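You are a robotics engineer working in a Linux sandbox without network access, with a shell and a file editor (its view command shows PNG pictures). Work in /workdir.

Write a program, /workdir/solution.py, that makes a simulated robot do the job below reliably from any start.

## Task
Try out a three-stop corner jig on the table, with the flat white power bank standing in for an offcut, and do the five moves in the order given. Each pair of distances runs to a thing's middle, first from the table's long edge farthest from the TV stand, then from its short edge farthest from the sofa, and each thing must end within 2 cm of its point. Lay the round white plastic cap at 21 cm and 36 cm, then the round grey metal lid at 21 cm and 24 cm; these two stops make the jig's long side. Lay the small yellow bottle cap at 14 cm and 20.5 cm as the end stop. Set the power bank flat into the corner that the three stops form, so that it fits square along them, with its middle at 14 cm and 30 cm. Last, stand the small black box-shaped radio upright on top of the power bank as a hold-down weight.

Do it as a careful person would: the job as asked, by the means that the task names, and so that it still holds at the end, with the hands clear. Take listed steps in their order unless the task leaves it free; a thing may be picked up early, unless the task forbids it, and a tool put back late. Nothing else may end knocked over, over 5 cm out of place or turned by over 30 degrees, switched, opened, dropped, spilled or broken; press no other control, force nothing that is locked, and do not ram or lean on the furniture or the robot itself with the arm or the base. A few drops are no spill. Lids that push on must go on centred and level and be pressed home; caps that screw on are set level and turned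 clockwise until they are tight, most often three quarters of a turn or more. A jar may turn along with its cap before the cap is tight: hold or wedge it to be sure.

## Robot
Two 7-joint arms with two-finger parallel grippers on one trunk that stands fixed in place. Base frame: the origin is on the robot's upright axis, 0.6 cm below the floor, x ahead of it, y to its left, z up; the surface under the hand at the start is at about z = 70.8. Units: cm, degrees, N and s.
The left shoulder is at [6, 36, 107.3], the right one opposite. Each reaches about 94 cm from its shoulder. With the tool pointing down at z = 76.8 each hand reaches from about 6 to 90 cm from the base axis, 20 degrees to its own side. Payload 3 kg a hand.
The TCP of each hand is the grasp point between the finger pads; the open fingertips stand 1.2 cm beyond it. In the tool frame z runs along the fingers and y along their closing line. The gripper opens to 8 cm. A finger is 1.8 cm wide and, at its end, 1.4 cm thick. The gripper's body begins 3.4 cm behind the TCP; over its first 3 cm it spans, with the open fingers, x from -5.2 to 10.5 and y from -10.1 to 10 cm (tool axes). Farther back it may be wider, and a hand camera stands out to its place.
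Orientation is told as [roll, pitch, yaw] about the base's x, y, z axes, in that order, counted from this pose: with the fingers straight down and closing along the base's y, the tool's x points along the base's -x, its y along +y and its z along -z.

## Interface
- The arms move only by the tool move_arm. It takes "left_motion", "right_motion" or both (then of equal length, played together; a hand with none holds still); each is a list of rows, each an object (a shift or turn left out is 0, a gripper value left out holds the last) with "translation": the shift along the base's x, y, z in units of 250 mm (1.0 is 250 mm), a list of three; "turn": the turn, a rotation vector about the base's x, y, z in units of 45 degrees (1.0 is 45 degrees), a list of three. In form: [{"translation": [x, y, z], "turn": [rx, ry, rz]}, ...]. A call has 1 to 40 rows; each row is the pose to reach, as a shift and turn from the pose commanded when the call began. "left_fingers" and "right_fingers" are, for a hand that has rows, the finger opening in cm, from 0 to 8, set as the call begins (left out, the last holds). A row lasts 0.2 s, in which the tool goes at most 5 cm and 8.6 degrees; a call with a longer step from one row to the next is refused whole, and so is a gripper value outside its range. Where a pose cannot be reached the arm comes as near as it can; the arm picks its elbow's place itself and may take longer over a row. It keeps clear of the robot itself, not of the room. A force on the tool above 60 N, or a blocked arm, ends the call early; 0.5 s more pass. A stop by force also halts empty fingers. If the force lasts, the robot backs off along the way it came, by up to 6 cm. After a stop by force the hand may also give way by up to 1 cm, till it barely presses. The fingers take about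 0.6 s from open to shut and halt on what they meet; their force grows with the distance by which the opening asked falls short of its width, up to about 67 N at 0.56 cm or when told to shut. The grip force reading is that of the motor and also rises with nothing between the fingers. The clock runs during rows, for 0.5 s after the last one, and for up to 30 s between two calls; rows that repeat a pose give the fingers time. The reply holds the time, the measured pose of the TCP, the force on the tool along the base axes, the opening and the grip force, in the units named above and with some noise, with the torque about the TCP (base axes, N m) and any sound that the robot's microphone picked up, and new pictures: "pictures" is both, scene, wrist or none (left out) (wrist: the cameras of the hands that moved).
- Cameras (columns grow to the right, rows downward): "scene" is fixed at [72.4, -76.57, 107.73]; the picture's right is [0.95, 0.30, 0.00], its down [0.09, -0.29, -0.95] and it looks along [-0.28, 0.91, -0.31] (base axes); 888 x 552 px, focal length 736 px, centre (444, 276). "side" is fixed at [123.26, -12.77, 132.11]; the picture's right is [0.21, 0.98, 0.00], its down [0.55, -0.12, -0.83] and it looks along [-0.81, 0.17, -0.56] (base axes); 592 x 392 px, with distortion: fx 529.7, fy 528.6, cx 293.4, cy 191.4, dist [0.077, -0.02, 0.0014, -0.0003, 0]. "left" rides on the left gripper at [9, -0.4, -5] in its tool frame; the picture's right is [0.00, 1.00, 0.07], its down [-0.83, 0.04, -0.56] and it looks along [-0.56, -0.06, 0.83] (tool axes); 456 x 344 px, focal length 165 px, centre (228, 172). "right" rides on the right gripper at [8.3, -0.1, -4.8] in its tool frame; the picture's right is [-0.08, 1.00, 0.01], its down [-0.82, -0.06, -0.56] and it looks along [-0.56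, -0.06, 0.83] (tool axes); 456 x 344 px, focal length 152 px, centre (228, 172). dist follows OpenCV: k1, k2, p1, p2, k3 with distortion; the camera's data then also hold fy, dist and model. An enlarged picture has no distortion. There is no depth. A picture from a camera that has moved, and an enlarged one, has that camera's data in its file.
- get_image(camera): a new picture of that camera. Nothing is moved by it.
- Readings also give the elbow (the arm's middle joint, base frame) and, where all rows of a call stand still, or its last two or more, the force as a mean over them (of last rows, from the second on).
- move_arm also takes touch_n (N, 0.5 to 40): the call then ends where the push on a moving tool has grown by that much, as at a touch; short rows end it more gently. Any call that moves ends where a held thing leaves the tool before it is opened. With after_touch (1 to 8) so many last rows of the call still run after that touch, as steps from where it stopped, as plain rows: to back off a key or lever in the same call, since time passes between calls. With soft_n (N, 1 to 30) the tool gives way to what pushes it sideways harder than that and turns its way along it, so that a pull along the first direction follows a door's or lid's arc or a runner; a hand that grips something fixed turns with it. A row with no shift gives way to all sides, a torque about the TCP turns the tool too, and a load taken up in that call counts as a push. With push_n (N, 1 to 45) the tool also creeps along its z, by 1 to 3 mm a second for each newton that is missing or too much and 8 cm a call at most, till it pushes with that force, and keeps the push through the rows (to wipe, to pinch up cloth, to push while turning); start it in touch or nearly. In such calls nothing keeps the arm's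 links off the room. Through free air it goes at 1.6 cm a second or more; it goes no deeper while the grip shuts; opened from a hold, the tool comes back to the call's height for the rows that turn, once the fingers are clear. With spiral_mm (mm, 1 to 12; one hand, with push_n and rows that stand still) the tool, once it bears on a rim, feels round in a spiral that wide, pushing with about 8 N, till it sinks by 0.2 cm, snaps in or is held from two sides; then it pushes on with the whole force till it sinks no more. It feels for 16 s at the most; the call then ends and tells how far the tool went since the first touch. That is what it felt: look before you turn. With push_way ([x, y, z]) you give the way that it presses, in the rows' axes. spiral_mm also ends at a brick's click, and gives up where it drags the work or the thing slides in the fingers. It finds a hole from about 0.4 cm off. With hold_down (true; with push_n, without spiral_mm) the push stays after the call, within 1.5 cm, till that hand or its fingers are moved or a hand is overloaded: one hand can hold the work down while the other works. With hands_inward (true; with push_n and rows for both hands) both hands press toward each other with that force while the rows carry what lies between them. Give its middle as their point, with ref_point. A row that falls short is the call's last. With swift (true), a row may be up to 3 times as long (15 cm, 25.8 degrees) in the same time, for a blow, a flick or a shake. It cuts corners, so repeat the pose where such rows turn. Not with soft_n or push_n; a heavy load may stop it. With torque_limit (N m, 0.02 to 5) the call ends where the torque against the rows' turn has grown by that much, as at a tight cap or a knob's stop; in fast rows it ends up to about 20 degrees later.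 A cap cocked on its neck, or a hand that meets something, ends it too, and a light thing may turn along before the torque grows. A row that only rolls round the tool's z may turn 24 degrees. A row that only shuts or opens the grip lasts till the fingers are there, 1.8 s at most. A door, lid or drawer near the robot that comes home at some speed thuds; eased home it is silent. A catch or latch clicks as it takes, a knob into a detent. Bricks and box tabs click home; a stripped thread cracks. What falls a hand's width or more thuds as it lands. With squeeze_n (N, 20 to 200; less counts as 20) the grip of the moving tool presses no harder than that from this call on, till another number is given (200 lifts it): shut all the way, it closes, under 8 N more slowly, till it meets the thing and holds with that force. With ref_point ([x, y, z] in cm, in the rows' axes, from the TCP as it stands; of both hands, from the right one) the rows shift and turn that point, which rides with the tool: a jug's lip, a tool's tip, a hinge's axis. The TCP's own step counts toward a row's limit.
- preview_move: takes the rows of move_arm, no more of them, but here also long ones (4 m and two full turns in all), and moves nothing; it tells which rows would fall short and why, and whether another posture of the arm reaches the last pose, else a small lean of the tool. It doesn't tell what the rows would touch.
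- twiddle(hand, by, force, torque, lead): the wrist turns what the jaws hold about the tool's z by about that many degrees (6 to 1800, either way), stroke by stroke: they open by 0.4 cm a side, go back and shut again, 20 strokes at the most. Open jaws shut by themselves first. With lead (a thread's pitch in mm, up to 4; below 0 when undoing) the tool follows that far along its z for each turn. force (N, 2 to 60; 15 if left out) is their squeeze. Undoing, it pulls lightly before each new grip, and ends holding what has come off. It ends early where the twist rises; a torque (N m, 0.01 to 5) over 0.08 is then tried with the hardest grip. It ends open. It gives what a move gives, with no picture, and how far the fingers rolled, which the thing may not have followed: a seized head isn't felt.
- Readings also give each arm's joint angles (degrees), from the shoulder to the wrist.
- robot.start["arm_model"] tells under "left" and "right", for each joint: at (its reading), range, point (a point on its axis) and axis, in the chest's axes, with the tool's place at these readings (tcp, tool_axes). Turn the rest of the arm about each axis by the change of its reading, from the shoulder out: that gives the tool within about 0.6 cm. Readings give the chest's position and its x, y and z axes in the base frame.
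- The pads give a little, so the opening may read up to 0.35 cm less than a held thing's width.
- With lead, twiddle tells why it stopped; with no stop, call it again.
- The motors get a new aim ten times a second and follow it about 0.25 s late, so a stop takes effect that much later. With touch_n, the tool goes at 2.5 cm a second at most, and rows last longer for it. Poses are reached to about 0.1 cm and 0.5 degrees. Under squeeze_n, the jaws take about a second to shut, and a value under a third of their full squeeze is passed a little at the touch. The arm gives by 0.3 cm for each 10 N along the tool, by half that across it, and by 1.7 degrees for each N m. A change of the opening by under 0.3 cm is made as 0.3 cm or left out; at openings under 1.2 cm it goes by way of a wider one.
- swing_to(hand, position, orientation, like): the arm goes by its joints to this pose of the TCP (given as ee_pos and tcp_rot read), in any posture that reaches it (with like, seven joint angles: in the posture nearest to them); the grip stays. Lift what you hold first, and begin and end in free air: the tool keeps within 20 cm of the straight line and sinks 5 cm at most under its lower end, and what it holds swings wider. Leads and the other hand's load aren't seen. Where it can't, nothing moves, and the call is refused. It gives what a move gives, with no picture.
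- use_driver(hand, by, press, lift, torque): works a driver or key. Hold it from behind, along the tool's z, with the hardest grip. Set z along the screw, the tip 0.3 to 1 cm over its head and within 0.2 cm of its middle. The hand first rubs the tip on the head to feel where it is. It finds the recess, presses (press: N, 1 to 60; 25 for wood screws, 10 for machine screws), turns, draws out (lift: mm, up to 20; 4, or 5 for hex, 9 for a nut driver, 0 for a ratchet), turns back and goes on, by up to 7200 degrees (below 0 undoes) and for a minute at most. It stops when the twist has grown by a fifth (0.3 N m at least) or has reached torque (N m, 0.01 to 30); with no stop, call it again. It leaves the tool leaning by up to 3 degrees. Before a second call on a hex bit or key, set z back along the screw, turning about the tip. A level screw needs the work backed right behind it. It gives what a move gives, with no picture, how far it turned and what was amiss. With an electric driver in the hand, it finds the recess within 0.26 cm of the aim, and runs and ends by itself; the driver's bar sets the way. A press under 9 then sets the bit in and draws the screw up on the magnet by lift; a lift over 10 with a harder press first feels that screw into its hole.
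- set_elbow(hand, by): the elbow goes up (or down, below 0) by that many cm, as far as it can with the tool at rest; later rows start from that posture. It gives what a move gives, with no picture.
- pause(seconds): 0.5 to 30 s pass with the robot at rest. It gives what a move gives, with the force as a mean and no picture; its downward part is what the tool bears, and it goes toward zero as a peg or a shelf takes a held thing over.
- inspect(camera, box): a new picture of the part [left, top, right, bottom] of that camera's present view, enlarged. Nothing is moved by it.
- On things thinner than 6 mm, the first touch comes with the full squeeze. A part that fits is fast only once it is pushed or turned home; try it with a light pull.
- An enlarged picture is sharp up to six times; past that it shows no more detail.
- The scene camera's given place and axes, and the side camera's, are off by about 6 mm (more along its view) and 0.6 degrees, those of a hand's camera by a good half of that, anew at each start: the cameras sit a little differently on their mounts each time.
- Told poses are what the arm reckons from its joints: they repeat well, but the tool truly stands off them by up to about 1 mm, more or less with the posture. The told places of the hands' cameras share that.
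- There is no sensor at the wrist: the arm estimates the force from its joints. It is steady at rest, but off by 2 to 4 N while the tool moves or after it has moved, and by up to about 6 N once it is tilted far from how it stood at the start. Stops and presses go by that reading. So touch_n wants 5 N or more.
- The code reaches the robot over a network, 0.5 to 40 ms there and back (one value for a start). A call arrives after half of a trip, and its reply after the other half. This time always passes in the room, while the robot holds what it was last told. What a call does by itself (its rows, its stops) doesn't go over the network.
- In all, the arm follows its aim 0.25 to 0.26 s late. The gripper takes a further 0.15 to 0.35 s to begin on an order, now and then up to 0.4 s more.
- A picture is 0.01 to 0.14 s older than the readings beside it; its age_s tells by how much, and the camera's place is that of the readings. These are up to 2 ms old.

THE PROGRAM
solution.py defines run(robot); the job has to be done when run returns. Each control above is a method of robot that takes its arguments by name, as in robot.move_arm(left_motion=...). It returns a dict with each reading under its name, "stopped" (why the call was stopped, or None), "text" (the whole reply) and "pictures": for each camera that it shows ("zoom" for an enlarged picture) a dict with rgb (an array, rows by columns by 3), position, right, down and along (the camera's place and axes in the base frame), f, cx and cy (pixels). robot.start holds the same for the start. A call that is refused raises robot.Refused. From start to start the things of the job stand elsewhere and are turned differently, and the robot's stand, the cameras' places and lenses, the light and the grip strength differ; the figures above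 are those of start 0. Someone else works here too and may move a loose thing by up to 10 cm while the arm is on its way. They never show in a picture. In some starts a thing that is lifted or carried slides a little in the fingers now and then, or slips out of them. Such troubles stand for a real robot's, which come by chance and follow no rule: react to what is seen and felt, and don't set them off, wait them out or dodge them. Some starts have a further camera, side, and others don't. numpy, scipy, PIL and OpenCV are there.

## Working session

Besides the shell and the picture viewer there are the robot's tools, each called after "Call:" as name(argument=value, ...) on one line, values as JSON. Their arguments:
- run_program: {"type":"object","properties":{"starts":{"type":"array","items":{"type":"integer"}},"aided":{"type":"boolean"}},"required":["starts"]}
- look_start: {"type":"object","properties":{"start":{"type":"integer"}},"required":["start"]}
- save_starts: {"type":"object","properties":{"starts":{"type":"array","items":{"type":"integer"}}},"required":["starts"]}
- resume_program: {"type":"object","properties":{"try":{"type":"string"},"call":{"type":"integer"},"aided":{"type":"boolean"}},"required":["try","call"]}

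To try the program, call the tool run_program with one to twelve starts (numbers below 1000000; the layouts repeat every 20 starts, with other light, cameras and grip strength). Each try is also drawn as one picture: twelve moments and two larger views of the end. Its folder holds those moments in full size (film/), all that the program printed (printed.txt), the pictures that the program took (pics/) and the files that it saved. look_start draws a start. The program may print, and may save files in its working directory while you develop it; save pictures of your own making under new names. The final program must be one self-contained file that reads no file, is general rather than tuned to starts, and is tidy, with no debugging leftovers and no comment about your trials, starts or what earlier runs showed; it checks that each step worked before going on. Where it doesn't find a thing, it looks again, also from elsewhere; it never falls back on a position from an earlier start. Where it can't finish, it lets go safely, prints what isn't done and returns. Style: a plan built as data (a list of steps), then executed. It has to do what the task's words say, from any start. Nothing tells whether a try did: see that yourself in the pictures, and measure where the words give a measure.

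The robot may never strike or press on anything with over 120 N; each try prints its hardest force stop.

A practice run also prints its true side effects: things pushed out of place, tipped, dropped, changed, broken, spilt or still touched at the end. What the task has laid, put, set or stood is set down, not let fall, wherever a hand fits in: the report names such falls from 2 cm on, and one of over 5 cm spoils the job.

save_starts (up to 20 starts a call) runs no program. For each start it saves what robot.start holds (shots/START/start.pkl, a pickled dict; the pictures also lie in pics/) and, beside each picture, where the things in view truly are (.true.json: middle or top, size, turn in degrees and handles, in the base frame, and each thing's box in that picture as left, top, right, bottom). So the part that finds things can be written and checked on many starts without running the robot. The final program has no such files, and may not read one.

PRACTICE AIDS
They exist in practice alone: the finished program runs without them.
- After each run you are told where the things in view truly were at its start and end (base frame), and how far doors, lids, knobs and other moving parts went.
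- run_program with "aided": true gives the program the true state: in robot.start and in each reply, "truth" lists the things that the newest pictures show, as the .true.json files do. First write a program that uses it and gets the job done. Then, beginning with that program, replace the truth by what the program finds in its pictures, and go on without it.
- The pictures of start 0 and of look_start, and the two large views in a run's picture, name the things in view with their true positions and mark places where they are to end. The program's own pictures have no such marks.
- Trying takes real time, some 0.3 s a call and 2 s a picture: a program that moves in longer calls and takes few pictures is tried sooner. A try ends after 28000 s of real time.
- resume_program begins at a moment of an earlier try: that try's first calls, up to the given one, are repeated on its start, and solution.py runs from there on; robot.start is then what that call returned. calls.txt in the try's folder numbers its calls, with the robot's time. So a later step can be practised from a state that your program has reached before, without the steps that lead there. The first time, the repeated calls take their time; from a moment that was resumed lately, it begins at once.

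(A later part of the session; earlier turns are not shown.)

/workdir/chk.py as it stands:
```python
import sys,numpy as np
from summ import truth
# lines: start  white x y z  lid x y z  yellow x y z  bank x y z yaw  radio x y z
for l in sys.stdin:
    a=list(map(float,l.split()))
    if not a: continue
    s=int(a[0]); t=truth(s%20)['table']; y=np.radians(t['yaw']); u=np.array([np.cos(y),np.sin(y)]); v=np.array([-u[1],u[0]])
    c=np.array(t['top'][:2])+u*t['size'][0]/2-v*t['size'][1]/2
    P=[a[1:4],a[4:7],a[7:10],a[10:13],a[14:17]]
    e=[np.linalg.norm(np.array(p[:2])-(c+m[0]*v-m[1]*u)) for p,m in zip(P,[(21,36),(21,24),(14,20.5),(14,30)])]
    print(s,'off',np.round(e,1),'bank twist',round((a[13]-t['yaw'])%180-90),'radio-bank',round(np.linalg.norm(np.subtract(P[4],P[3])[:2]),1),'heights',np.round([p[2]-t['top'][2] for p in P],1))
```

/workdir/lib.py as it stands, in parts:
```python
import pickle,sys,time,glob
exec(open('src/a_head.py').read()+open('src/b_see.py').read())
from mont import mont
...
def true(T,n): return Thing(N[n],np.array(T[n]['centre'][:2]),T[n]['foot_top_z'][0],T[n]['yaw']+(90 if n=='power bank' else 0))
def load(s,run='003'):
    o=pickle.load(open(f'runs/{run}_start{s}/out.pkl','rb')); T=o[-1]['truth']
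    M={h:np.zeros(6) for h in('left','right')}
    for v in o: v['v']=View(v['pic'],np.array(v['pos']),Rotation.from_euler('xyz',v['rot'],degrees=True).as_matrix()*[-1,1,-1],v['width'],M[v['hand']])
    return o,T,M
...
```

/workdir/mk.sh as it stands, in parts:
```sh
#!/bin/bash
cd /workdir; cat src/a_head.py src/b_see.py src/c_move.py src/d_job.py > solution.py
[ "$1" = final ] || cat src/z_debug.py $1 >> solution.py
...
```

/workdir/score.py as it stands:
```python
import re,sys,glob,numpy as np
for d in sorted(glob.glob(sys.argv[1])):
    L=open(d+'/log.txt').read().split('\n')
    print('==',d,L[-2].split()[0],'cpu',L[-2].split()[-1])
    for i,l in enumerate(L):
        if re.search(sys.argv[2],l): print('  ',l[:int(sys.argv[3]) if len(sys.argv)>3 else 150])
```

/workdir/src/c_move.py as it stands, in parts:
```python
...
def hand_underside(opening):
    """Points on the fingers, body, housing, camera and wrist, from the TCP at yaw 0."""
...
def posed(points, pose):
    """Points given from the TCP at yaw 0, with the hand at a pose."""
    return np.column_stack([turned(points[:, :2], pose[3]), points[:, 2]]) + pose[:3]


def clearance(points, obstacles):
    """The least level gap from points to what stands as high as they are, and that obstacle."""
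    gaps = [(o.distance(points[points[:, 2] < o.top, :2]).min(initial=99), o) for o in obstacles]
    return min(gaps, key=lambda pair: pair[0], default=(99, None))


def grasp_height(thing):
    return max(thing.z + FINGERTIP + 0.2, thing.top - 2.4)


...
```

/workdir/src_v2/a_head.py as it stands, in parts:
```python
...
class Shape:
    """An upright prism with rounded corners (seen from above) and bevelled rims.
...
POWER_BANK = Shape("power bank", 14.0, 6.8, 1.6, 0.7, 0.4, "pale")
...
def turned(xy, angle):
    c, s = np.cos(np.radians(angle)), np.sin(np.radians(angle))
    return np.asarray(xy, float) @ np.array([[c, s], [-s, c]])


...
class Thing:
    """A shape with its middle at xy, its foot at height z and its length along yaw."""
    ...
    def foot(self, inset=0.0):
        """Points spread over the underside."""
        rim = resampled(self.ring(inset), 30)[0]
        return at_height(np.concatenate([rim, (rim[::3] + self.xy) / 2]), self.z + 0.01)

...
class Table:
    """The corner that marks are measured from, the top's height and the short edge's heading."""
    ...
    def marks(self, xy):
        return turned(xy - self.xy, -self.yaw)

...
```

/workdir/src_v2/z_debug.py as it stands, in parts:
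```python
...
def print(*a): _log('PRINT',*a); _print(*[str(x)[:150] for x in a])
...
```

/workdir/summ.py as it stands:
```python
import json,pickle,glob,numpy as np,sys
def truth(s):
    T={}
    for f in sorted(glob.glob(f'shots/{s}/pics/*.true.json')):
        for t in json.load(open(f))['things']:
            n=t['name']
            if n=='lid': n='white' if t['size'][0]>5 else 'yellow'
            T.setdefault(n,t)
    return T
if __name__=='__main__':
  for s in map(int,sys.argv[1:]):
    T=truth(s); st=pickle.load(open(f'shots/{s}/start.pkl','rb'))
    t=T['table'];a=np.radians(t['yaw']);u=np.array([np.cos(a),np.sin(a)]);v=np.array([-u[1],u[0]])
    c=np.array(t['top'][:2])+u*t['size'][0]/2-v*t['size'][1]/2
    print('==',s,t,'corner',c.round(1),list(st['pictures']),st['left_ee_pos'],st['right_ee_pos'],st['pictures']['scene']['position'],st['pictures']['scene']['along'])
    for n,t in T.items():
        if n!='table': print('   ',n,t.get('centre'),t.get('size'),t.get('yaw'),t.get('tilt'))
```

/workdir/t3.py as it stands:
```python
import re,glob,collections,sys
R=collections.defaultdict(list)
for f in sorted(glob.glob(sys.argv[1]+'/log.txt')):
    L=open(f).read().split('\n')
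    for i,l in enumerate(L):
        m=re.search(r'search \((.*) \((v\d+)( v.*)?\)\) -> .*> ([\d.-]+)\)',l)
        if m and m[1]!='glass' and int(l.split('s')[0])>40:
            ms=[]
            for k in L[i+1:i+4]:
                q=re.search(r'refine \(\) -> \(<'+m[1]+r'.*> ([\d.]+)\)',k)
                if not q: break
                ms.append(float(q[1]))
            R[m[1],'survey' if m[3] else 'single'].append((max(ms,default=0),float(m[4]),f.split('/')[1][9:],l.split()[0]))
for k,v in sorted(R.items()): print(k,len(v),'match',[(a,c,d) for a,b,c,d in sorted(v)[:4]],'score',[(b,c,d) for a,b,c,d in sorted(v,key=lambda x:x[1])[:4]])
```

View /workdir/runs/014_start109/film.png

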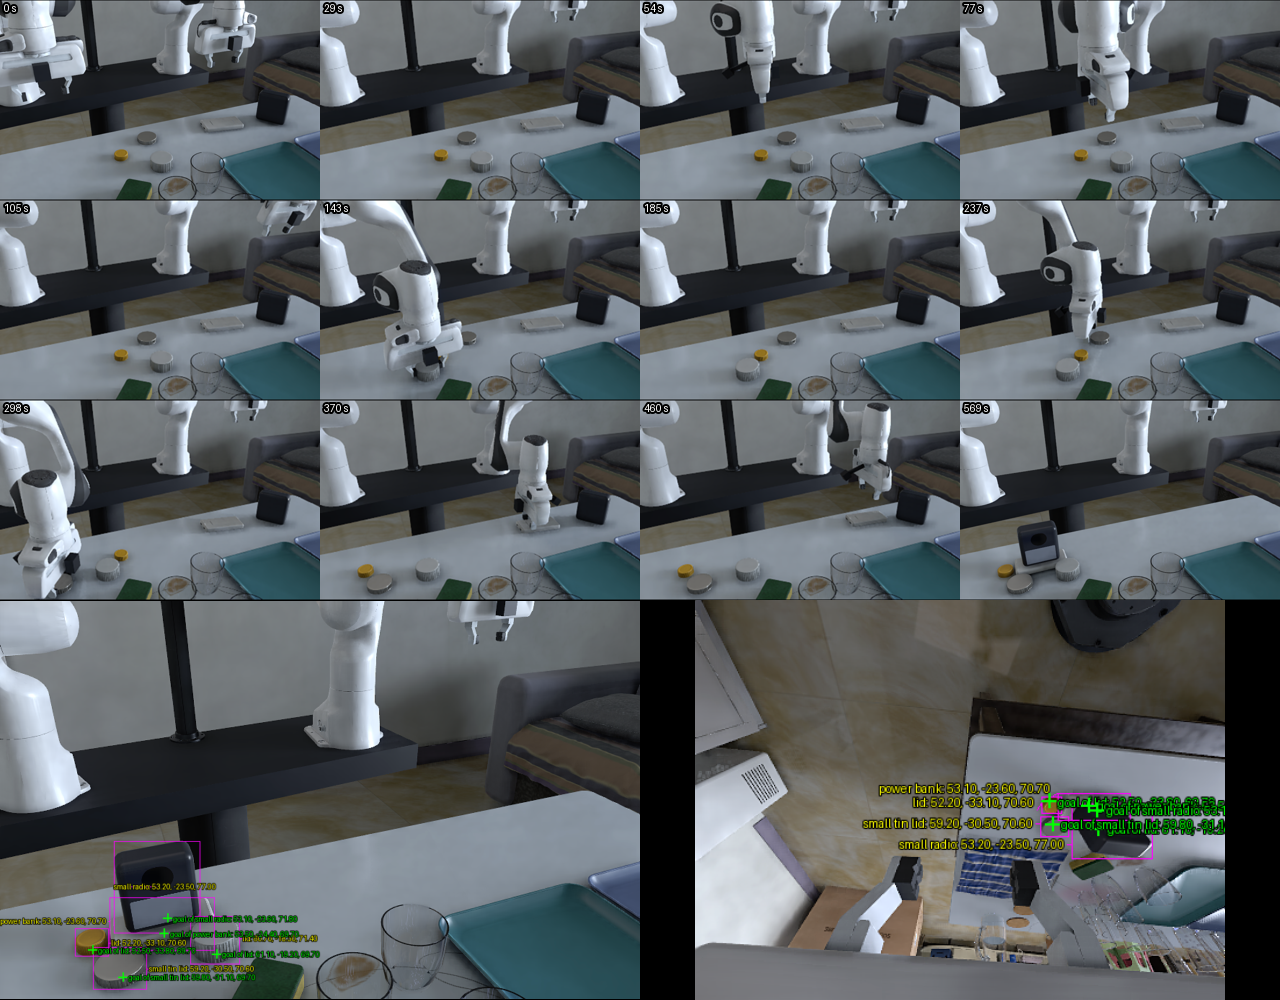

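Call:
run_program(starts=[110,111,112,113,114,115,116,117,118,119])

```text
start 110: the program ran to its end; ended at 347 s after 181 calls; force stops 0; side effects: none; picture: runs/015_start110/film.png
truly, at the start (base frame, cm): lid middle [60.3, 4.0, 70.8], turned -139.0 degrees; table top [79.5, 18.9, 69.3], turned -83.0 degrees; small tin lid middle [45.0, 5.5, 70.0], turned -56.0 degrees; lid middle [50.0, -4.8, 70.1], turned -40.0 degrees; power bank middle [52.1, 27.5, 70.1], turned -12.0 degrees; small radio middle [35.6, 41.6, 74.8], turned -31.0 degrees; sponge middle [71.7, -6.7, 70.9]; dimpled glass middle [72.8, 14.2, 73.6], turned -73.0 degrees; dimpled glass middle [76.4, 3.4, 73.6], turned -63.0 degrees
truly, at the end (base frame, cm): lid middle [58.3, -9.7, 70.8], turned -153.0 degrees; table top [79.5, 18.9, 69.3], turned -83.0 degrees; small tin lid middle [59.5, -21.9, 70.0], turned -56.0 degrees; lid middle [53.2, -26.0, 70.1], turned -40.0 degrees; power bank middle [52.1, -16.6, 70.1], turned 7.0 degrees; small radio middle [52.1, -16.5, 76.4], turned -83.0 degrees

start 111: the program ran to its end; ended at 344 s after 180 calls; force stops 0; side effects: none; picture: runs/015_start111/film.png
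truly, at the start (base frame, cm): lid middle [62.9, 3.2, 71.4], turned -138.0 degrees; table top [84.7, 16.9, 69.9], turned -86.0 degrees; small tin lid middle [51.5, 3.1, 70.6], turned -70.0 degrees; lid middle [56.2, -5.3, 70.7], turned -136.0 degrees; power bank middle [58.8, 24.8, 70.7], turned 12.0 degrees; small radio middle [45.4, 43.7, 75.4], turned 99.0 degrees; sponge middle [75.6, -8.3, 71.6]; dish cloth middle [86.8, -28.0, 70.0], its own corners [[72.0, -44.6, 70.0], [102.2, -42.8, 70.0], [101.0, -12.5, 70.0], [70.8, -14.2, 70.0]], 100% lying open; dimpled glass middle [76.0, 10.9, 74.2], turned -114.0 degrees; dimpled glass middle [79.8, 0.8, 74.2], turned -83.0 degrees; teaspoon middle [90.1, -11.2, 70.6], turned 3.0 degrees; tray middle [85.8, 32.8, 71.0], turned -87.0 degrees
truly, at the end (base frame, cm): lid middle [62.0, -10.8, 71.4], turned -101.0 degrees; table top [84.7, 16.9, 69.9], turned -86.0 degrees; small tin lid middle [62.6, -22.9, 70.6], turned -70.0 degrees; lid middle [56.1, -26.6, 70.7], turned 179.0 degrees; power bank middle [55.4, -17.1, 70.7], turned 4.0 degrees; small radio middle [55.5, -17.1, 77.0], turned 94.0 degrees

start 112: the program ran to its end; ended at 342 s after 181 calls; force stops 0; side effects: none; picture: runs/015_start112/film.png
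truly, at the start (base frame, cm): lid middle [58.9, -3.2, 72.3], turned -130.0 degrees; table top [81.3, 11.4, 70.8], turned -87.0 degrees; small tin lid middle [47.8, -1.8, 71.5], turned -92.0 degrees; lid middle [50.3, -10.6, 71.5], turned -105.0 degrees; power bank middle [45.0, 11.0, 71.6], turned 19.0 degrees; small radio middle [55.3, 33.4, 76.3], turned -107.0 degrees; sponge middle [71.6, -13.6, 72.4]; dish cloth middle [82.5, -33.5, 70.8], its own corners [[67.4, -49.8, 70.9], [97.7, -48.6, 70.9], [97.0, -18.2, 70.9], [66.8, -19.4, 70.9]], 100% lying open; dimpled glass middle [77.0, 7.0, 75.0], turned -97.0 degrees; dimpled glass middle [75.8, -3.4, 75.0], turned -55.0 degrees
truly, at the end (base frame, cm): lid middle [58.0, -15.8, 72.3], turned -145.0 degrees; table top [81.3, 11.4, 70.8], turned -87.0 degrees; small tin lid middle [58.5, -28.0, 71.5], turned -92.0 degrees; lid middle [52.0, -31.5, 71.5], turned -105.0 degrees; power bank middle [51.4, -22.1, 71.6], turned 3.0 degrees; small radio middle [51.4, -21.9, 77.9], turned -87.0 degrees

start 113: the program ran to its end; ended at 344 s after 180 calls; force stops 0; side effects: none; picture: runs/015_start113/film.png
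truly, at the start (base frame, cm): lid middle [64.0, -0.5, 72.3], turned -108.0 degrees; table top [86.4, 13.4, 70.8], turned -86.0 degrees; small tin lid middle [51.0, -0.3, 71.5], turned -67.0 degrees; lid middle [55.7, -8.3, 71.5], turned -41.0 degrees; power bank middle [45.9, 29.6, 71.6], turned 6.0 degrees; small radio middle [62.8, 34.1, 76.3], turned -97.0 degrees; dimpled glass middle [80.5, 8.2, 75.0], turned -95.0 degrees; sponge middle [75.3, -7.8, 72.4]; dimpled glass middle [83.3, -1.8, 75.0], turned -71.0 degrees
truly, at the end (base frame, cm): lid middle [63.6, -14.2, 72.3], turned -108.0 degrees; table top [86.4, 13.4, 70.8], turned -86.0 degrees; small tin lid middle [64.2, -26.3, 71.5], turned -67.0 degrees; lid middle [57.8, -30.1, 71.5], turned -41.0 degrees; power bank middle [57.1, -20.6, 71.6], turned 3.0 degrees; small radio middle [57.2, -20.6, 77.9], turned -86.0 degrees

start 114: the program ran to its end; ended at 350 s after 182 calls; force stops 0; side effects: none; picture: runs/015_start114/film.png
truly, at the start (base frame, cm): lid middle [61.6, -0.5, 70.9], turned -42.0 degrees; table top [85.5, 11.1, 69.4], turned -92.0 degrees; small tin lid middle [49.9, 3.0, 70.1], turned -104.0 degrees; lid middle [54.6, -6.3, 70.1], turned -92.0 degrees; power bank middle [63.7, 39.0, 70.2], turned -4.0 degrees; small radio middle [48.1, 16.7, 74.9], turned 8.0 degrees; sponge middle [72.6, -11.5, 71.0]; dimpled glass middle [78.3, -3.4, 73.7], turned -83.0 degrees; dish cloth middle [82.9, -33.8, 69.5], its own corners [[66.5, -48.7, 69.5], [96.7, -50.1, 69.5], [98.7, -19.7, 69.5], [68.5, -18.3, 69.5]], 100% lying open; dimpled glass middle [80.2, 7.7, 73.7], turned -97.0 degrees; dimpled glass middle [88.9, -4.2, 73.7], turned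 -95.0 degrees
truly, at the end (base frame, cm): lid middle [60.1, -14.0, 70.9], turned -20.0 degrees; table top [85.5, 11.1, 69.4], turned -92.0 degrees; small tin lid middle [59.6, -26.1, 70.1], turned -103.0 degrees; lid middle [52.6, -29.1, 70.1], turned -115.0 degrees; power bank middle [53.1, -19.6, 70.2], turned -2.0 degrees; small radio middle [53.2, -19.6, 76.5], turned 88.0 degrees

start 115: the program ran to its end; ended at 373 s after 194 calls; force stops 0; side effects: none; picture: runs/015_start115/film.png
truly, at the start (base frame, cm): lid middle [62.3, -9.8, 71.2], turned -90.0 degrees; table top [85.5, 0.1, 69.7], turned -95.0 degrees; small tin lid middle [48.9, -7.3, 70.4], turned -106.0 degrees; lid middle [51.5, -16.9, 70.5], turned -44.0 degrees; power bank middle [56.6, 9.8, 70.5], turned -9.0 degrees; small radio middle [48.0, 31.9, 75.2], turned 40.0 degrees; dimpled glass middle [77.7, -3.8, 74.0], turned -113.0 degrees; sponge middle [72.2, -21.6, 71.3]; dimpled glass middle [80.2, -14.5, 74.0], turned -80.0 degrees; tray middle [88.9, 15.7, 70.8], turned -95.0 degrees
truly, at the end (base frame, cm): lid middle [58.9, -23.5, 71.2], turned -90.0 degrees; table top [85.5, 0.1, 69.7], turned -95.0 degrees; small tin lid middle [57.8, -35.7, 70.4], turned -106.0 degrees; lid middle [50.8, -38.4, 70.5], turned -44.0 degrees; power bank middle [51.4, -29.0, 70.5], turned -5.0 degrees; small radio middle [51.4, -29.1, 76.8], turned -95.0 degrees

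start 116: the program ran to its end; ended at 446 s after 242 calls; force stops 0; side effects: none; picture: runs/015_start116/film.png
truly, at the start (base frame, cm): lid middle [59.6, -9.1, 72.4], turned -149.0 degrees; table top [84.1, 0.4, 70.9], turned -97.0 degrees; small tin lid middle [48.5, -6.8, 71.6], turned -57.0 degrees; lid middle [51.7, -15.4, 71.7], turned -69.0 degrees; power bank middle [52.9, 21.3, 71.7], turned -10.0 degrees; small radio middle [45.2, 8.4, 76.4], turned -101.0 degrees; dimpled glass middle [77.7, -2.6, 75.2], turned -89.0 degrees; tray middle [88.0, 15.9, 72.0], turned -97.0 degrees; sponge middle [69.9, -22.5, 72.6]; dimpled glass middle [76.2, -13.5, 75.2], turned -87.0 degrees; dimpled glass middle [89.5, -4.8, 75.2], turned -157.0 degrees; dish cloth middle [78.0, -44.2, 71.0], its own corners [[60.5, -57.8, 71.0], [90.5, -61.5, 71.0], [94.8, -31.4, 71.0], [64.8, -27.7, 71.0]], 100% lying open; dimpled glass middle [88.9, -14.8, 75.2], turned -82.0 degrees
truly, at the end (base frame, cm): lid middle [56.7, -22.6, 72.4], turned 166.0 degrees; table top [84.1, 0.4, 70.9], turned -97.0 degrees; small tin lid middle [55.3, -34.7, 71.6], turned -58.0 degrees; lid middle [48.1, -37.1, 71.7], turned -99.0 degrees; power bank middle [49.2, -27.7, 71.7], turned -6.0 degrees; small radio middle [49.3, -27.7, 78.0], turned -96.0 degrees
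Placing the power bank: stopped in row 10 (right hand): the held thing left the tool; the commanded pose is now the measured one
Placing the radio: the load doesn't come to rest at the height it should

start 117: the program ran to its end; ended at 384 s after 208 calls; force stops 0; side effects: none; picture: runs/015_start117/film.png
truly, at the start (base frame, cm): lid middle [62.3, -7.0, 72.2], turned -98.0 degrees; table top [84.2, 5.1, 70.7], turned -92.0 degrees; small tin lid middle [48.9, -3.1, 71.4], turned -134.0 degrees; lid middle [51.8, -13.9, 71.5], turned -64.0 degrees; power bank middle [56.7, 13.7, 71.5], turned 5.0 degrees; small radio middle [45.3, 27.2, 76.2], turned 91.0 degrees; dimpled glass middle [79.5, 1.0, 75.0], turned -102.0 degrees; dimpled glass middle [76.2, -8.9, 75.0], turned -96.0 degrees; tray middle [86.7, 20.9, 71.8], turned -92.0 degrees; sponge middle [72.6, -19.1, 72.3]; dimpled glass middle [90.0, 0.4, 75.0], turned -152.0 degrees; dish cloth middle [82.0, -39.8, 70.8], its own corners [[65.6, -54.8, 70.8], [95.9, -56.0, 70.8], [97.6, -25.6, 70.8], [67.4, -24.5, 70.8]], 100% lying open
truly, at the end (base frame, cm): lid middle [59.0, -20.1, 72.2], turned -113.0 degrees; table top [84.2, 5.1, 70.7], turned -92.0 degrees; small tin lid middle [58.5, -32.2, 71.4], turned -131.0 degrees; lid middle [51.6, -35.4, 71.5], turned -64.0 degrees; power bank middle [51.8, -25.9, 71.5], turned -2.0 degrees; small radio middle [51.9, -25.9, 77.8], turned 88.0 degrees
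Placing the grey lid: stopped in row 21 (right hand): the held thing left the tool; the commanded pose is now the measured one

start 118: the program ran to its end; ended at 349 s after 182 calls; force stops 0; side effects: none; picture: runs/015_start118/film.png
truly, at the start (base frame, cm): lid middle [55.3, 3.4, 71.2], turned -144.0 degrees; table top [77.1, 16.9, 69.7], turned -85.0 degrees; small tin lid middle [43.5, 2.2, 70.4], turned -29.0 degrees; lid middle [48.0, -6.2, 70.5], turned -122.0 degrees; power bank middle [48.5, 14.8, 70.5], turned 11.0 degrees; small radio middle [41.2, 51.3, 75.2], turned -121.0 degrees; dimpled glass middle [71.8, 12.1, 74.0], turned -89.0 degrees; tray middle [77.9, 32.9, 70.8], turned -85.0 degrees; dimpled glass middle [83.5, 12.9, 74.0], turned -145.0 degrees; dimpled glass middle [70.7, 1.6, 74.0], turned -79.0 degrees; sponge middle [68.5, -8.4, 71.3]; dish cloth middle [80.1, -27.9, 69.8], its own corners [[65.6, -44.8, 69.8], [95.8, -42.4, 69.8], [94.0, -12.1, 69.8], [63.8, -14.4, 69.8]], 100% lying open; dimpled glass middle [93.4, 14.8, 74.0], turned -70.0 degrees; dimpled glass middle [83.2, 0.9, 74.0], turned -52.0 degrees; short glass middle [99.9, 31.3, 74.3], turned -70.0 degrees; tray middle [75.5, 59.6, 70.8], turned -86.0 degrees
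truly, at the end (base frame, cm): lid middle [55.0, -11.0, 71.2], turned -143.0 degrees; table top [77.1, 16.9, 69.7], turned -85.0 degrees; small tin lid middle [55.9, -23.1, 70.4], turned -23.0 degrees; lid middle [49.5, -27.0, 70.5], turned -122.0 degrees; power bank middle [48.5, -17.6, 70.5], turned 5.0 degrees; small radio middle [48.6, -17.5, 76.8], turned 96.0 degrees

start 119: the program ran to its end; ended at 443 s after 242 calls; force stops 0; side effects: none; picture: runs/015_start119/film.png
truly, at the start (base frame, cm): lid middle [56.0, -15.3, 72.3], turned -74.0 degrees; table top [79.5, -3.9, 70.8], turned -96.0 degrees; small tin lid middle [44.8, -10.4, 71.5], turned -47.0 degrees; lid middle [45.7, -19.1, 71.5], turned -41.0 degrees; power bank middle [52.4, 5.0, 71.6], turned -26.0 degrees; small radio middle [37.9, 0.7, 76.3], turned -141.0 degrees; dimpled glass middle [71.1, -6.6, 75.0], turned -109.0 degrees; dimpled glass middle [72.2, -18.0, 75.0], turned -65.0 degrees; dimpled glass middle [84.9, -9.1, 75.0], turned -156.0 degrees; tray middle [83.3, 11.7, 71.8], turned -97.0 degrees; sponge middle [66.0, -27.0, 72.4]; dimpled glass middle [82.8, -20.6, 75.0], turned -88.0 degrees; dimpled glass middle [95.0, -9.2, 75.0], turned -81.0 degrees; dish cloth middle [73.5, -48.4, 70.8], its own corners [[56.0, -62.1, 70.8], [86.0, -65.7, 70.9], [90.3, -35.6, 70.8], [60.2, -32.0, 70.8]], 100% lying open
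truly, at the end (base frame, cm): lid middle [52.2, -26.7, 72.3], turned -74.0 degrees; table top [79.5, -3.9, 70.8], turned -96.0 degrees; small tin lid middle [50.9, -38.7, 71.5], turned -47.0 degrees; lid middle [43.7, -41.4, 71.5], turned -40.0 degrees; power bank middle [44.6, -32.0, 71.6], turned -7.0 degrees; small radio middle [44.7, -31.9, 77.9], turned -96.0 degrees
Placing the power bank: stopped in row 4 (right hand): the held thing left the tool; the commanded pose is now the measured one
Placing the radio: the load doesn't come to rest at the height it should
```

```bash
cd /workdir && tail -32 runs/014_start107/log.txt | cut -c1-170; python3 score.py 'runs/014*' 'SOUND' 200
```

```text
540s #295   move right [ 60. -12. 102.   0.  20.] {} err [ 0.    0.02 -0.01 -0.3   0.  ] F [ 0.9 -1.  -1.4] w 6.22 0.0 
542s #297   move right [ 40. -10. 102.   0.   0.] {} err [ 0.04 -0.01 -0.03  0.    0.1 ] F [ 1.8 -0.3 -2.5] w 6.22 0.0 
544s #299   move right [ 38. -38. 102.  -0.   0.] {} err [-0.02 -0.02 -0.01  0.1   0.  ] F [ 2.   1.2 -2.3] w 6.22 0.1 
546s #301   move right [ 58. -42. 102.  -0.  20.] {} err [ 0.05  0.06  0.02  0.3  -0.3 ] F [-0.1  0.7 -1. ] w 6.22 0.2 
548s #303   move right [ 33. -52. 102.  -0.   0.] {} err [-0.04 -0.05 -0.02  0.    0.3 ] F [ 0.8  0.7 -2.1] w 6.22 0.1 
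552s #304   move left [ 60.  12. 102.   0.  20.] {} err [ 0.   -0.07 -0.02 -0.   -0.1 ] F [ 0.7 -0.5 -1.4] w 6.22 0.1 
553s #306   move left [ 40.  10. 102.   0.   0.] {} err [-0.02  0.03 -0.06 -0.2   0.1 ] F [ 0.3 -1.5 -1.8] w 6.22 0.1 
555s #308   move left [ 38.  38. 102.   0.   0.] {} err [ 0.04 -0.01  0.08  0.1  -0.1 ] F [-0.7  0.4 -2.2] w 6.22 0.0 
557s #310   move left [ 58.  42. 102.   0.  20.] {} err [ 0.01 -0.01 -0.03 -0.    0.4 ] F [ 0.  -0.1 -1. ] w 6.22 0.1 
557s #311 search (radio (v92 v93 v94 v95 v96 v97 v98 v99)) -> (<radio [ 47.75 -26.75] z69.85 y-90.0> 0.63)
557s #311 search (radio (v92 v93 v94 v95 v96 v97 v98 v99)) -> (<radio [ 48.  -25.5] z71.45 y-90.0> 0.96)
557s #311 refine () -> (<radio [ 47.83 -25.59] z71.45 y-90.8> 0.66)
557s #311 refine () -> (<radio [ 47.2  -27.33] z69.85 y-94.2> 0.38)
557s #311 refine () -> (<radio [ 47.82 -25.58] z71.45 y-90.3> 0.66)
557s #311 search (yellow cap (v92 v93 v94 v95 v96 v97 v98 v99)) -> (<yellow cap [ 47.5  -34.75] z69.85 y0.0> 0.47)
557s #311 refine () -> (<yellow cap [ 47.89 -34.65] z69.85 y0.0> 0.81)
557s #311 refine () -> (<yellow cap [ 47.9  -34.65] z69.85 y0.0> 0.81)
557s #311 search (power bank (v92 v93 v94 v95 v96 v97 v98 v99)) -> (<power bank [42.5 64.5] z69.85 y-2.0> 0.29)
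557s #311 refine () -> (<power bank [ 48.02 -25.12] z69.85 y-90.1> 0.67)
557s #311 refine () -> (<power bank [42.51 64.35] z69.85 y-0.7> 0.31)
557s #311 search (white cap (v92 v93 v94 v95 v96 v97 v98 v99)) -> (<white cap [ 55.   -19.25] z69.85 y0.0> 0.49)
557s #311 refine () -> (<white cap [ 54.82 -19.44] z69.85 y0.0> 0.66)
557s #311 refine () -> (<white cap [ 54.79 -19.44] z69.85 y0.0> 0.66)
557s #311 search (grey lid (v92 v93 v94 v95 v96 v97 v98 v99)) -> (<grey lid [ 55.   -31.25] z69.85 y0.0> 0.35)
557s #311 refine () -> (<grey lid [ 54.79 -31.39] z69.85 y0.0> 0.69)
557s #311 refine () -> (<grey lid [ 54.8  -31.38] z69.85 y0.0> 0.69)
557s #311 search (glass (v92 v93 v94 v95 v96 v97 v98 v99)) -> (<glass [72.25 -8.25] z69.85 y0.0> 0.44)
557s #311 search (glass (v92 v93 v94 v95 v96 v97 v98 v99)) -> (<glass [70.  3.] z69.85 y0.0> 0.35)
557s #311 search (glass (v92 v93 v94 v95 v96 v97 v98 v99)) -> (<glass [77.75  3.75] z69.85 y0.0> 0.08)
557s #311 >> recover ()
566s #312   move left [ 33.  52. 102.   0.   0.] {} err [ 0.01 -0.04 -0.01  0.1  -0.3 ] F [-0.5 -1.  -0.4] w 6.22 0.0 
566s #312 END <table [ 33.58 -55.04] z69.85 y-0.49> [array([-0.08,  0.1 ,  0.6 ,  0.07, -0.31, -0.22]), array([-0.23,  0.12, -1.3 ,  0.29,  0.09, -0.08])] [('radio', arra
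== runs/014_start100 485s cpu 40
== runs/014_start101 455s cpu 34
== runs/014_start102 345s cpu 27
== runs/014_start103 369s cpu 30
== runs/014_start104 403s cpu 34
== runs/014_start105 399s cpu 32
== runs/014_start106 346s cpu 28
== runs/014_start107 566s cpu 52
== runs/014_start108 380s cpu 34
== runs/014_start109 570s cpu 54
```

```bash
cd /workdir && python3 chk.py <<'E'
110 58.3 -9.7 70.8 59.5 -21.9 70.0 53.2 -26.0 70.1 52.1 -16.6 70.1 7 52.1 -16.5 76.4
111 62.0 -10.8 71.4 62.6 -22.9 70.6 56.1 -26.6 70.7 55.4 -17.1 70.7 4 55.5 -17.1 77.0
112 58.0 -15.8 72.3 58.5 -28.0 71.5 52.0 -31.5 71.5 51.4 -22.1 71.6 3 51.4 -21.9 77.9
113 63.6 -14.2 72.3 64.2 -26.3 71.5 57.8 -30.1 71.5 57.1 -20.6 71.6 3 57.2 -20.6 77.9
114 60.1 -14.0 70.9 59.6 -26.1 70.1 52.6 -29.1 70.1 53.1 -19.6 70.2 -2 53.2 -19.6 76.5
115 58.9 -23.5 71.2 57.8 -35.7 70.4 50.8 -38.4 70.5 51.4 -29.0 70.5 -5 51.4 -29.1 76.8
116 56.7 -22.6 72.4 55.3 -34.7 71.6 48.1 -37.1 71.7 49.2 -27.7 71.7 -6 49.3 -27.7 78.0
117 59.0 -20.1 72.2 58.5 -32.2 71.4 51.6 -35.4 71.5 51.8 -25.9 71.5 -2 51.9 -25.9 77.8
118 55.0 -11.0 71.2 55.9 -23.1 70.4 49.5 -27.0 70.5 48.5 -17.6 70.5 5 48.6 -17.5 76.8
119 52.2 -26.7 72.3 50.9 -38.7 71.5 43.7 -41.4 71.5 44.6 -32.0 71.6 -7 44.7 -31.9 77.9
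E
python3 t3.py 'runs/015*' | tail -20 | cut -c1-260; grep -n -B14 -A6 'stopped on its way down' runs/014_start100/log.txt | cut -c1-230
```

```text
110 off [0.2 0.3 0.2 0.2] bank twist 0 radio-bank 0.1 heights [1.5 0.7 0.8 0.8 7.1]
111 off [0.1 0.3 0.2 0.2] bank twist 0 radio-bank 0.1 heights [1.5 0.7 0.8 0.8 7.1]
112 off [0.2 0.3 0.2 0.2] bank twist 0 radio-bank 0.2 heights [1.5 0.7 0.7 0.8 7.1]
113 off [0.2 0.4 0.2 0.2] bank twist -1 radio-bank 0.1 heights [1.5 0.7 0.7 0.8 7.1]
114 off [0.1 0.1 0.2 0.3] bank twist 0 radio-bank 0.1 heights [1.5 0.7 0.7 0.8 7.1]
115 off [0.2 0.  0.3 0.1] bank twist 0 radio-bank 0.1 heights [1.5 0.7 0.8 0.8 7.1]
116 off [0.2 0.4 0.3 0.3] bank twist 1 radio-bank 0.1 heights [1.5 0.7 0.8 0.8 7.1]
117 off [0.2 0.2 0.3 0.2] bank twist 0 radio-bank 0.1 heights [1.5 0.7 0.8 0.8 7.1]
118 off [0.2 0.1 0.3 0.2] bank twist 0 radio-bank 0.1 heights [1.5 0.7 0.8 0.8 7.1]
119 off [0.6 0.5 0.5 0.5] bank twist -1 radio-bank 0.1 heights [1.5 0.7 0.7 0.8 7.1]
('grey lid', 'single') 41 match [(0.59, '116', '323s'), (0.62, '119', '189s'), (0.63, '117', '278s'), (0.63, '110', '228s')] score [(0.36, '113', '155s'), (0.39, '119', '189s'), (0.43, '117', '278s'), (0.44, '110', '153s')]
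('grey lid', 'survey') 25 match [(0.49, '111', '334s'), (0.5, '113', '334s'), (0.51, '117', '374s'), (0.52, '112', '332s')] score [(0.2, '111', '334s'), (0.21, '110', '336s'), (0.22, '112', '332s'), (0.22, '114', '340s')]
('power bank', 'single') 22 match [(0.83, '119', '229s'), (0.83, '119', '284s'), (0.86, '115', '233s'), (0.88, '112', '231s')] score [(0.57, '115', '233s'), (0.62, '119', '229s'), (0.64, '119', '284s'), (0.69, '115', '268s')]
('power bank', 'survey') 25 match [(0.57, '115', '363s'), (0.59, '119', '272s'), (0.6, '114', '340s'), (0.6, '119', '105s')] score [(0.25, '111', '334s'), (0.25, '115', '363s'), (0.27, '110', '336s'), (0.27, '114', '340s')]
('radio', 'single') 24 match [(0.72, '114', '287s'), (0.78, '110', '275s'), (0.78, '116', '389s'), (0.79, '110', '312s')] score [(0.96, '114', '287s'), (1.0, '110', '312s'), (1.01, '113', '309s'), (1.03, '111', '310s')]
('radio', 'survey') 35 match [(0, '110', '336s'), (0, '114', '340s'), (0, '111', '334s'), (0, '115', '363s')] score [(0.63, '112', '332s'), (0.64, '116', '436s'), (0.65, '110', '336s'), (0.65, '114', '340s')]
('white cap', 'single') 40 match [(0.57, '119', '324s'), (0.6, '119', '117s'), (0.62, '115', '152s'), (0.62, '110', '117s')] score [(0.33, '119', '189s'), (0.36, '118', '196s'), (0.4, '118', '271s'), (0.42, '119', '324s')]
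('white cap', 'survey') 25 match [(0.58, '119', '432s'), (0.6, '118', '109s'), (0.61, '118', '339s'), (0.62, '115', '363s')] score [(0.28, '119', '432s'), (0.31, '118', '339s'), (0.34, '112', '332s'), (0.35, '115', '363s')]
('yellow cap', 'single') 40 match [(0.72, '113', '271s'), (0.76, '116', '323s'), (0.77, '110', '272s'), (0.79, '114', '279s')] score [(1.0, '115', '268s'), (1.03, '114', '279s'), (1.03, '116', '323s'), (1.04, '110', '272s')]
('yellow cap', 'survey') 25 match [(0.71, '116', '378s'), (0.79, '116', '436s'), (0.79, '114', '340s'), (0.79, '119', '374s')] score [(0.51, '112', '332s'), (0.54, '115', '363s'), (0.55, '117', '374s'), (0.56, '116', '436s')]
239-247s #134 refine () -> (<power bank [67.29 21.55] z70.81 y87.2> 0.45)
240-247s #134 refine () -> (<power bank [67.26 21.19] z70.81 y87.4> 0.45)
241-247s #134 refine () -> (<power bank [67.27 21.08] z70.81 y87.2> 0.49)
242-247s #134 refine () -> (<power bank [67.16 18.66] z70.81 y87.3> 0.88)
243-247s #134 refine () -> (<power bank [67.15 18.65] z70.81 y87.4> 0.90)
244-247s #134 refine () -> (<power bank [67.16 18.64] z70.81 y87.4> 0.90)
245-247s #134 refine () -> (<power bank [67.1  17.63] z70.81 y87.2> 0.63)
246-247s #134 refine () -> (<power bank [67.07 16.89] z70.81 y87.3> 0.43)
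247-247s #134 refine () -> (<power bank [67.03 16.11] z70.81 y87.2> 0.38)
248-247s #134 refine () -> (<power bank [66.96 14.98] z70.81 y87.2> 0.35)
249-247s #134 refine () -> (<power bank [66.97 14.93] z70.81 y87.1> 0.37)
250-247s #134 refine () -> (<power bank [66.91 13.95] z70.81 y87.0> 0.32)
251-247s #134 offset_in_jaws (left <power bank [67.19 18.75] z70.81 y87.4>) -> [ 0.1  -0.02]
252-249s #135   move left [ 67.19  18.75  72.21 -92.57   0.  ] {'step': 0.28, 'touch_n': 8} err [ 0.03 -0.05  1.86  0.07  0.6 ] F [ 1.1  1.  -0.7] w 7.4 0.1 stopped in row 5 (left hand): the force on the tool changed by as much as
253:249s #135 PRINT Placing the power bank: the left hand was stopped on its way down
254-249s #135 >> recover ()
255-251s #136   move left [ 67.22  18.7   87.81 -92.5    0.  ] {'step': 3} err [-0.09  0.01 -0.01 -0.1  -0.4 ] F [-0.1  0.   0.7] w 7.4 0.0 
256-251s #136 >> survey ()
257-254s #137   move left [ 33.  52. 102.   0.   0.] {} err [ 0.06  0.01 -0.04 -0.2   0.2 ] F [ 0.2  0.  -0.1] w 7.4 0.0 
258-257s #138   move right [ 60. -12. 102.   0.  20.] {} err [-0.02 -0.01 -0.03  0.1   0.  ] F [ 0.6  0.7 -1.6] w 5.08 0.1 
259-259s #140   move right [ 40. -10. 102.   0.   0.] {} err [ 0.06 -0.05  0.05 -0.1   0.  ] F [ 1.1  1.2 -0.8] w 5.08 0.1 
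```

```bash
cd /workdir && grep -l "power bank isn't where\|power bank doesn't stay" runs/*/log.txt | while read f; do echo == $f; grep -n "best_grasp (.* <power bank\|power bank isn't where" $f | sed -E 's/ -> .*//' | grep -B1 -A1 "isn't where" | cut -c1-150; done
cat > t6.py <<'E'
import numpy as np, importlib
exec(open('src/a_head.py').read()+open('src/b_see.py').read()+open('src/c_move.py').read())
import json,glob
rng=np.random.default_rng(0); tot=[]
for s in range(20):
    L={}
    for f in sorted(glob.glob(f'shots/{s}/pics/*.true.json')):
        for t in json.load(open(f))['things']: L[(t['name'],tuple(t.get('centre',())))]=t
    L=list(L.values()); tb=[t for t in L if t['name']=='table'][0]
    a=np.radians(tb['yaw']);u=np.array([np.cos(a),np.sin(a)]);v=np.array([-u[1],u[0]])
    table=Table(np.array(tb['top'][:2])+u*62.05-v*45.5,tb['top'][2],tb['yaw']+90)
    def th(t):
        l,w,h=t['size']; return Thing(Shape(t['name'],l,w,h,l/2 if 'glass' in t['name'] else .5,0,''),np.array(t['centre'][:2]),table.z,t.get('yaw') or 0)
    sc=[th(t) for t in L if t['name'] in('dimpled glass','tray','sponge')]
    b=[t for t in L if t['name']=='power bank'][0]; bank=Thing(POWER_BANK,np.array(b['centre'][:2]),table.z,b['yaw']+90)
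    radio=th([t for t in L if t['name']=='small radio'][0]); n=bad=0
    for _ in range(400):
        m=replace(bank,xy=bank.xy+turned((rng.uniform(5,10),0),rng.uniform(0,360)),yaw=bank.yaw+rng.uniform(-20,20))
        if clearance(m.foot(),sc+[radio])[0]<0.5 or table.marks(m.foot()[:,:2])[:,0].min()<1: continue
        n+=1; bad+=max(clearance(posed(hand_underside(7.35),np.array([*m.xy,grasp_height(m),m.yaw+t])),sc)[0] for t in(0,180))<0
    print(s,table.marks(bank.xy).round(),n,round(bad/n,2),end=' | '); tot.append(bad/n)
print(np.mean(tot))
E
python3 t6.py
```

```text
== runs/004_start0/log.txt
318:369s #210 best_grasp (right <power bank [ 54.77 -25.26] z70.81 y87.0>)
327:378s #214 PRINT power bank: the power bank isn't where it was thought to be
361:406s #235 best_grasp (right <power bank [ 53.52 -23.33] z70.81 y87.1>)
--
373:429s #243 best_grasp (right <power bank [ 54.77 -25.26] z70.81 y87.0>)
381:432s #246 PRINT power bank: the power bank isn't where it was thought to be
387:439s #250 PRINT Stopped: power bank: the power bank isn't where it was thought to be
== runs/004_start3/log.txt
216:254s #148 best_grasp (left <power bank [ 47.07 -17.92] z69.81 y91.5>)
226:269s #153 PRINT power bank: the power bank isn't where it was thought to be
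261:300s #175 best_grasp (right <power bank [ 45.67 -15.98] z69.81 y-88.9>)
--
273:324s #183 best_grasp (right <power bank [ 47.07 -17.92] z69.81 y91.5>)
281:327s #186 PRINT power bank: the power bank isn't where it was thought to be
315:353s #207 best_grasp (right <power bank [ 45.66 -15.9 ] z69.81 y-88.4>)
--
327:376s #215 best_grasp (right <power bank [ 47.07 -17.92] z69.81 y91.5>)
335:380s #218 PRINT power bank: the power bank isn't where it was thought to be
369:406s #239 best_grasp (right <power bank [ 45.69 -15.96] z69.81 y-88.2>)
--
381:430s #247 best_grasp (right <power bank [ 47.07 -17.92] z69.81 y91.5>)
389:433s #250 PRINT power bank: the power bank isn't where it was thought to be
423:459s #271 best_grasp (right <power bank [ 45.64 -16.02] z69.81 y-88.8>)
--
435:482s #279 best_grasp (right <power bank [ 47.07 -17.92] z69.81 y91.5>)
443:485s #282 PRINT power bank: the power bank isn't where it was thought to be
477:511s #303 best_grasp (right <power bank [ 45.68 -16.02] z69.81 y-88.1>)
--
489:534s #311 best_grasp (right <power bank [ 47.07 -17.92] z69.81 y91.5>)
497:537s #314 PRINT power bank: the power bank isn't where it was thought to be
503:544s #318 PRINT Stopped: power bank: the power bank isn't where it was thought to be
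== runs/011_start0/log.txt
255:244s #134 best_grasp (left <power bank [67.22 18.77] z70.82 y87.4>)
260:248s #137 PRINT Placing the power bank: the power bank isn't where it was thought to be
292:271s #155 best_grasp (right <power bank [61.6  11.74] z70.82 y86.5>)
== runs/012_start12/log.txt
255:242s #134 best_grasp (right <power bank [44.98 11.18] z70.80 y-70.9>)
260:245s #137 PRINT Placing the power bank: the power bank isn't where it was thought to be
291:266s #154 best_grasp (right <power bank [44.48  4.03] z70.80 y-70.6>)
== runs/012_start5/log.txt
702:614s #328 best_grasp (right <power bank [54.05 -4.26] z70.03 y-90.7>)
707:617s #331 PRINT Placing the power bank: the power bank isn't where it was thought to be
738:638s #348 best_grasp (right <power bank [61.17 -0.57] z70.03 y-91.3>)
== runs/013_start7/log.txt
271:245s #136 best_grasp (right <power bank [45.34  8.04] z69.88 y85.7>)
276:248s #139 PRINT Placing the power bank: the power bank isn't where it was thought to be
307:268s #156 best_grasp (right <power bank [42.41 13.03] z69.88 y86.0>)
== runs/014_start108/log.txt
253:242s #134 best_grasp (right <power bank [43.33 11.8 ] z70.18 y-78.1>)
258:245s #137 PRINT Placing the power bank: the power bank isn't where it was thought to be
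289:265s #154 best_grasp (right <power bank [52.27 14.25] z70.18 y-77.9>)
== runs/014_start109/log.txt
441:420s #233 best_grasp (left <power bank [55.54 23.57] z69.91 y78.2>)
446:423s #236 PRINT Placing the power bank: the power bank isn't where it was thought to be
478:446s #254 best_grasp (left <power bank [52.96 29.53] z69.91 y78.0>)Traceback (most recent call last):
  File "/workdir/t6.py", line 14, in <module>
    sc=[th(t) for t in L if t['name'] in('dimpled glass','tray','sponge')]
        ~~^^^
  File "/workdir/t6.py", line 13, in th
    l,w,h=t['size']; return Thing(Shape(t['name'],l,w,h,l/2 if 'glass' in t['name'] else .5,0,''),np.array(t['centre'][:2]),table.z,t.get('yaw') or 0)
          ~^^^^^^^^
KeyError: 'size'
```

```bash
cd /workdir && sed -i "s/in('dimpled glass','tray','sponge')/in('dimpled glass','tray')/; s/rng.uniform(-20,20)/0/" t6.py && python3 t6.py; python3 summ.py 2 | cut -c1-200
```

```text
0 [24. 75.] 229 0.1 | 1 [17. 77.] 331 0.0 | 2 [23. 62.] 311 0.21 | 3 [17. 84.] 375 0.01 | 4 [24. 81.] 340 0.0 | 5 [22. 67.] 254 0.15 | 6 [ 3. 80.] 115 0.0 | 7 [11. 63.] 347 0.0 | 8 [ 8. 68.] 214 0.0 | 9 [11. 79.] 263 0.0 | 10 [19. 74.] 287 0.0 | 11 [20. 72.] 296 0.07 | 12 [ 9. 64.] 258 0.0 | 13 [ 6. 81.] 211 0.0 | 14 [23. 89.] 252 0.04 | 15 [16. 69.] 400 0.0 | 16 [12. 79.] 279 0.0 | 17 [18. 70.] 354 0.0 | 18 [17. 62.] 392 0.02 | 19 [18. 68.] 315 0.05 | 0.032313542993566556
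== 2 {'name': 'table', 'top': [81.5, 7.3, 70.2], 'size': [124.1, 91.0], 'yaw': -89.0} corner [ 37.1 -55.5] ['scene', 'right', 'left', 'side'] [47.88, 7.61, 104.33] [43.23, -33.26, 99.48] [ 97.91 -60.1
    white [59.0, -6.7, 71.7] [6.2, 6.2, 3.0] -45.0 0
    small tin lid [47.6, -3.6, 70.9] [6.2, 6.2, 1.4] -95.0 0
    yellow [52.0, -13.9, 71.0] [4.1, 4.1, 1.5] -134.0 0
    power bank [59.4, 6.8, 71.0] [6.8, 14.0, 1.6] 12.0 0
    small radio [55.7, 24.8, 75.7] [10.0, 5.0, 11.0] 56.0 0
    dimpled glass [74.8, 2.2, 74.5] [8.0, 7.8, 8.5] -83.0 0
    sponge [69.4, -17.9, 71.8] None None None
```

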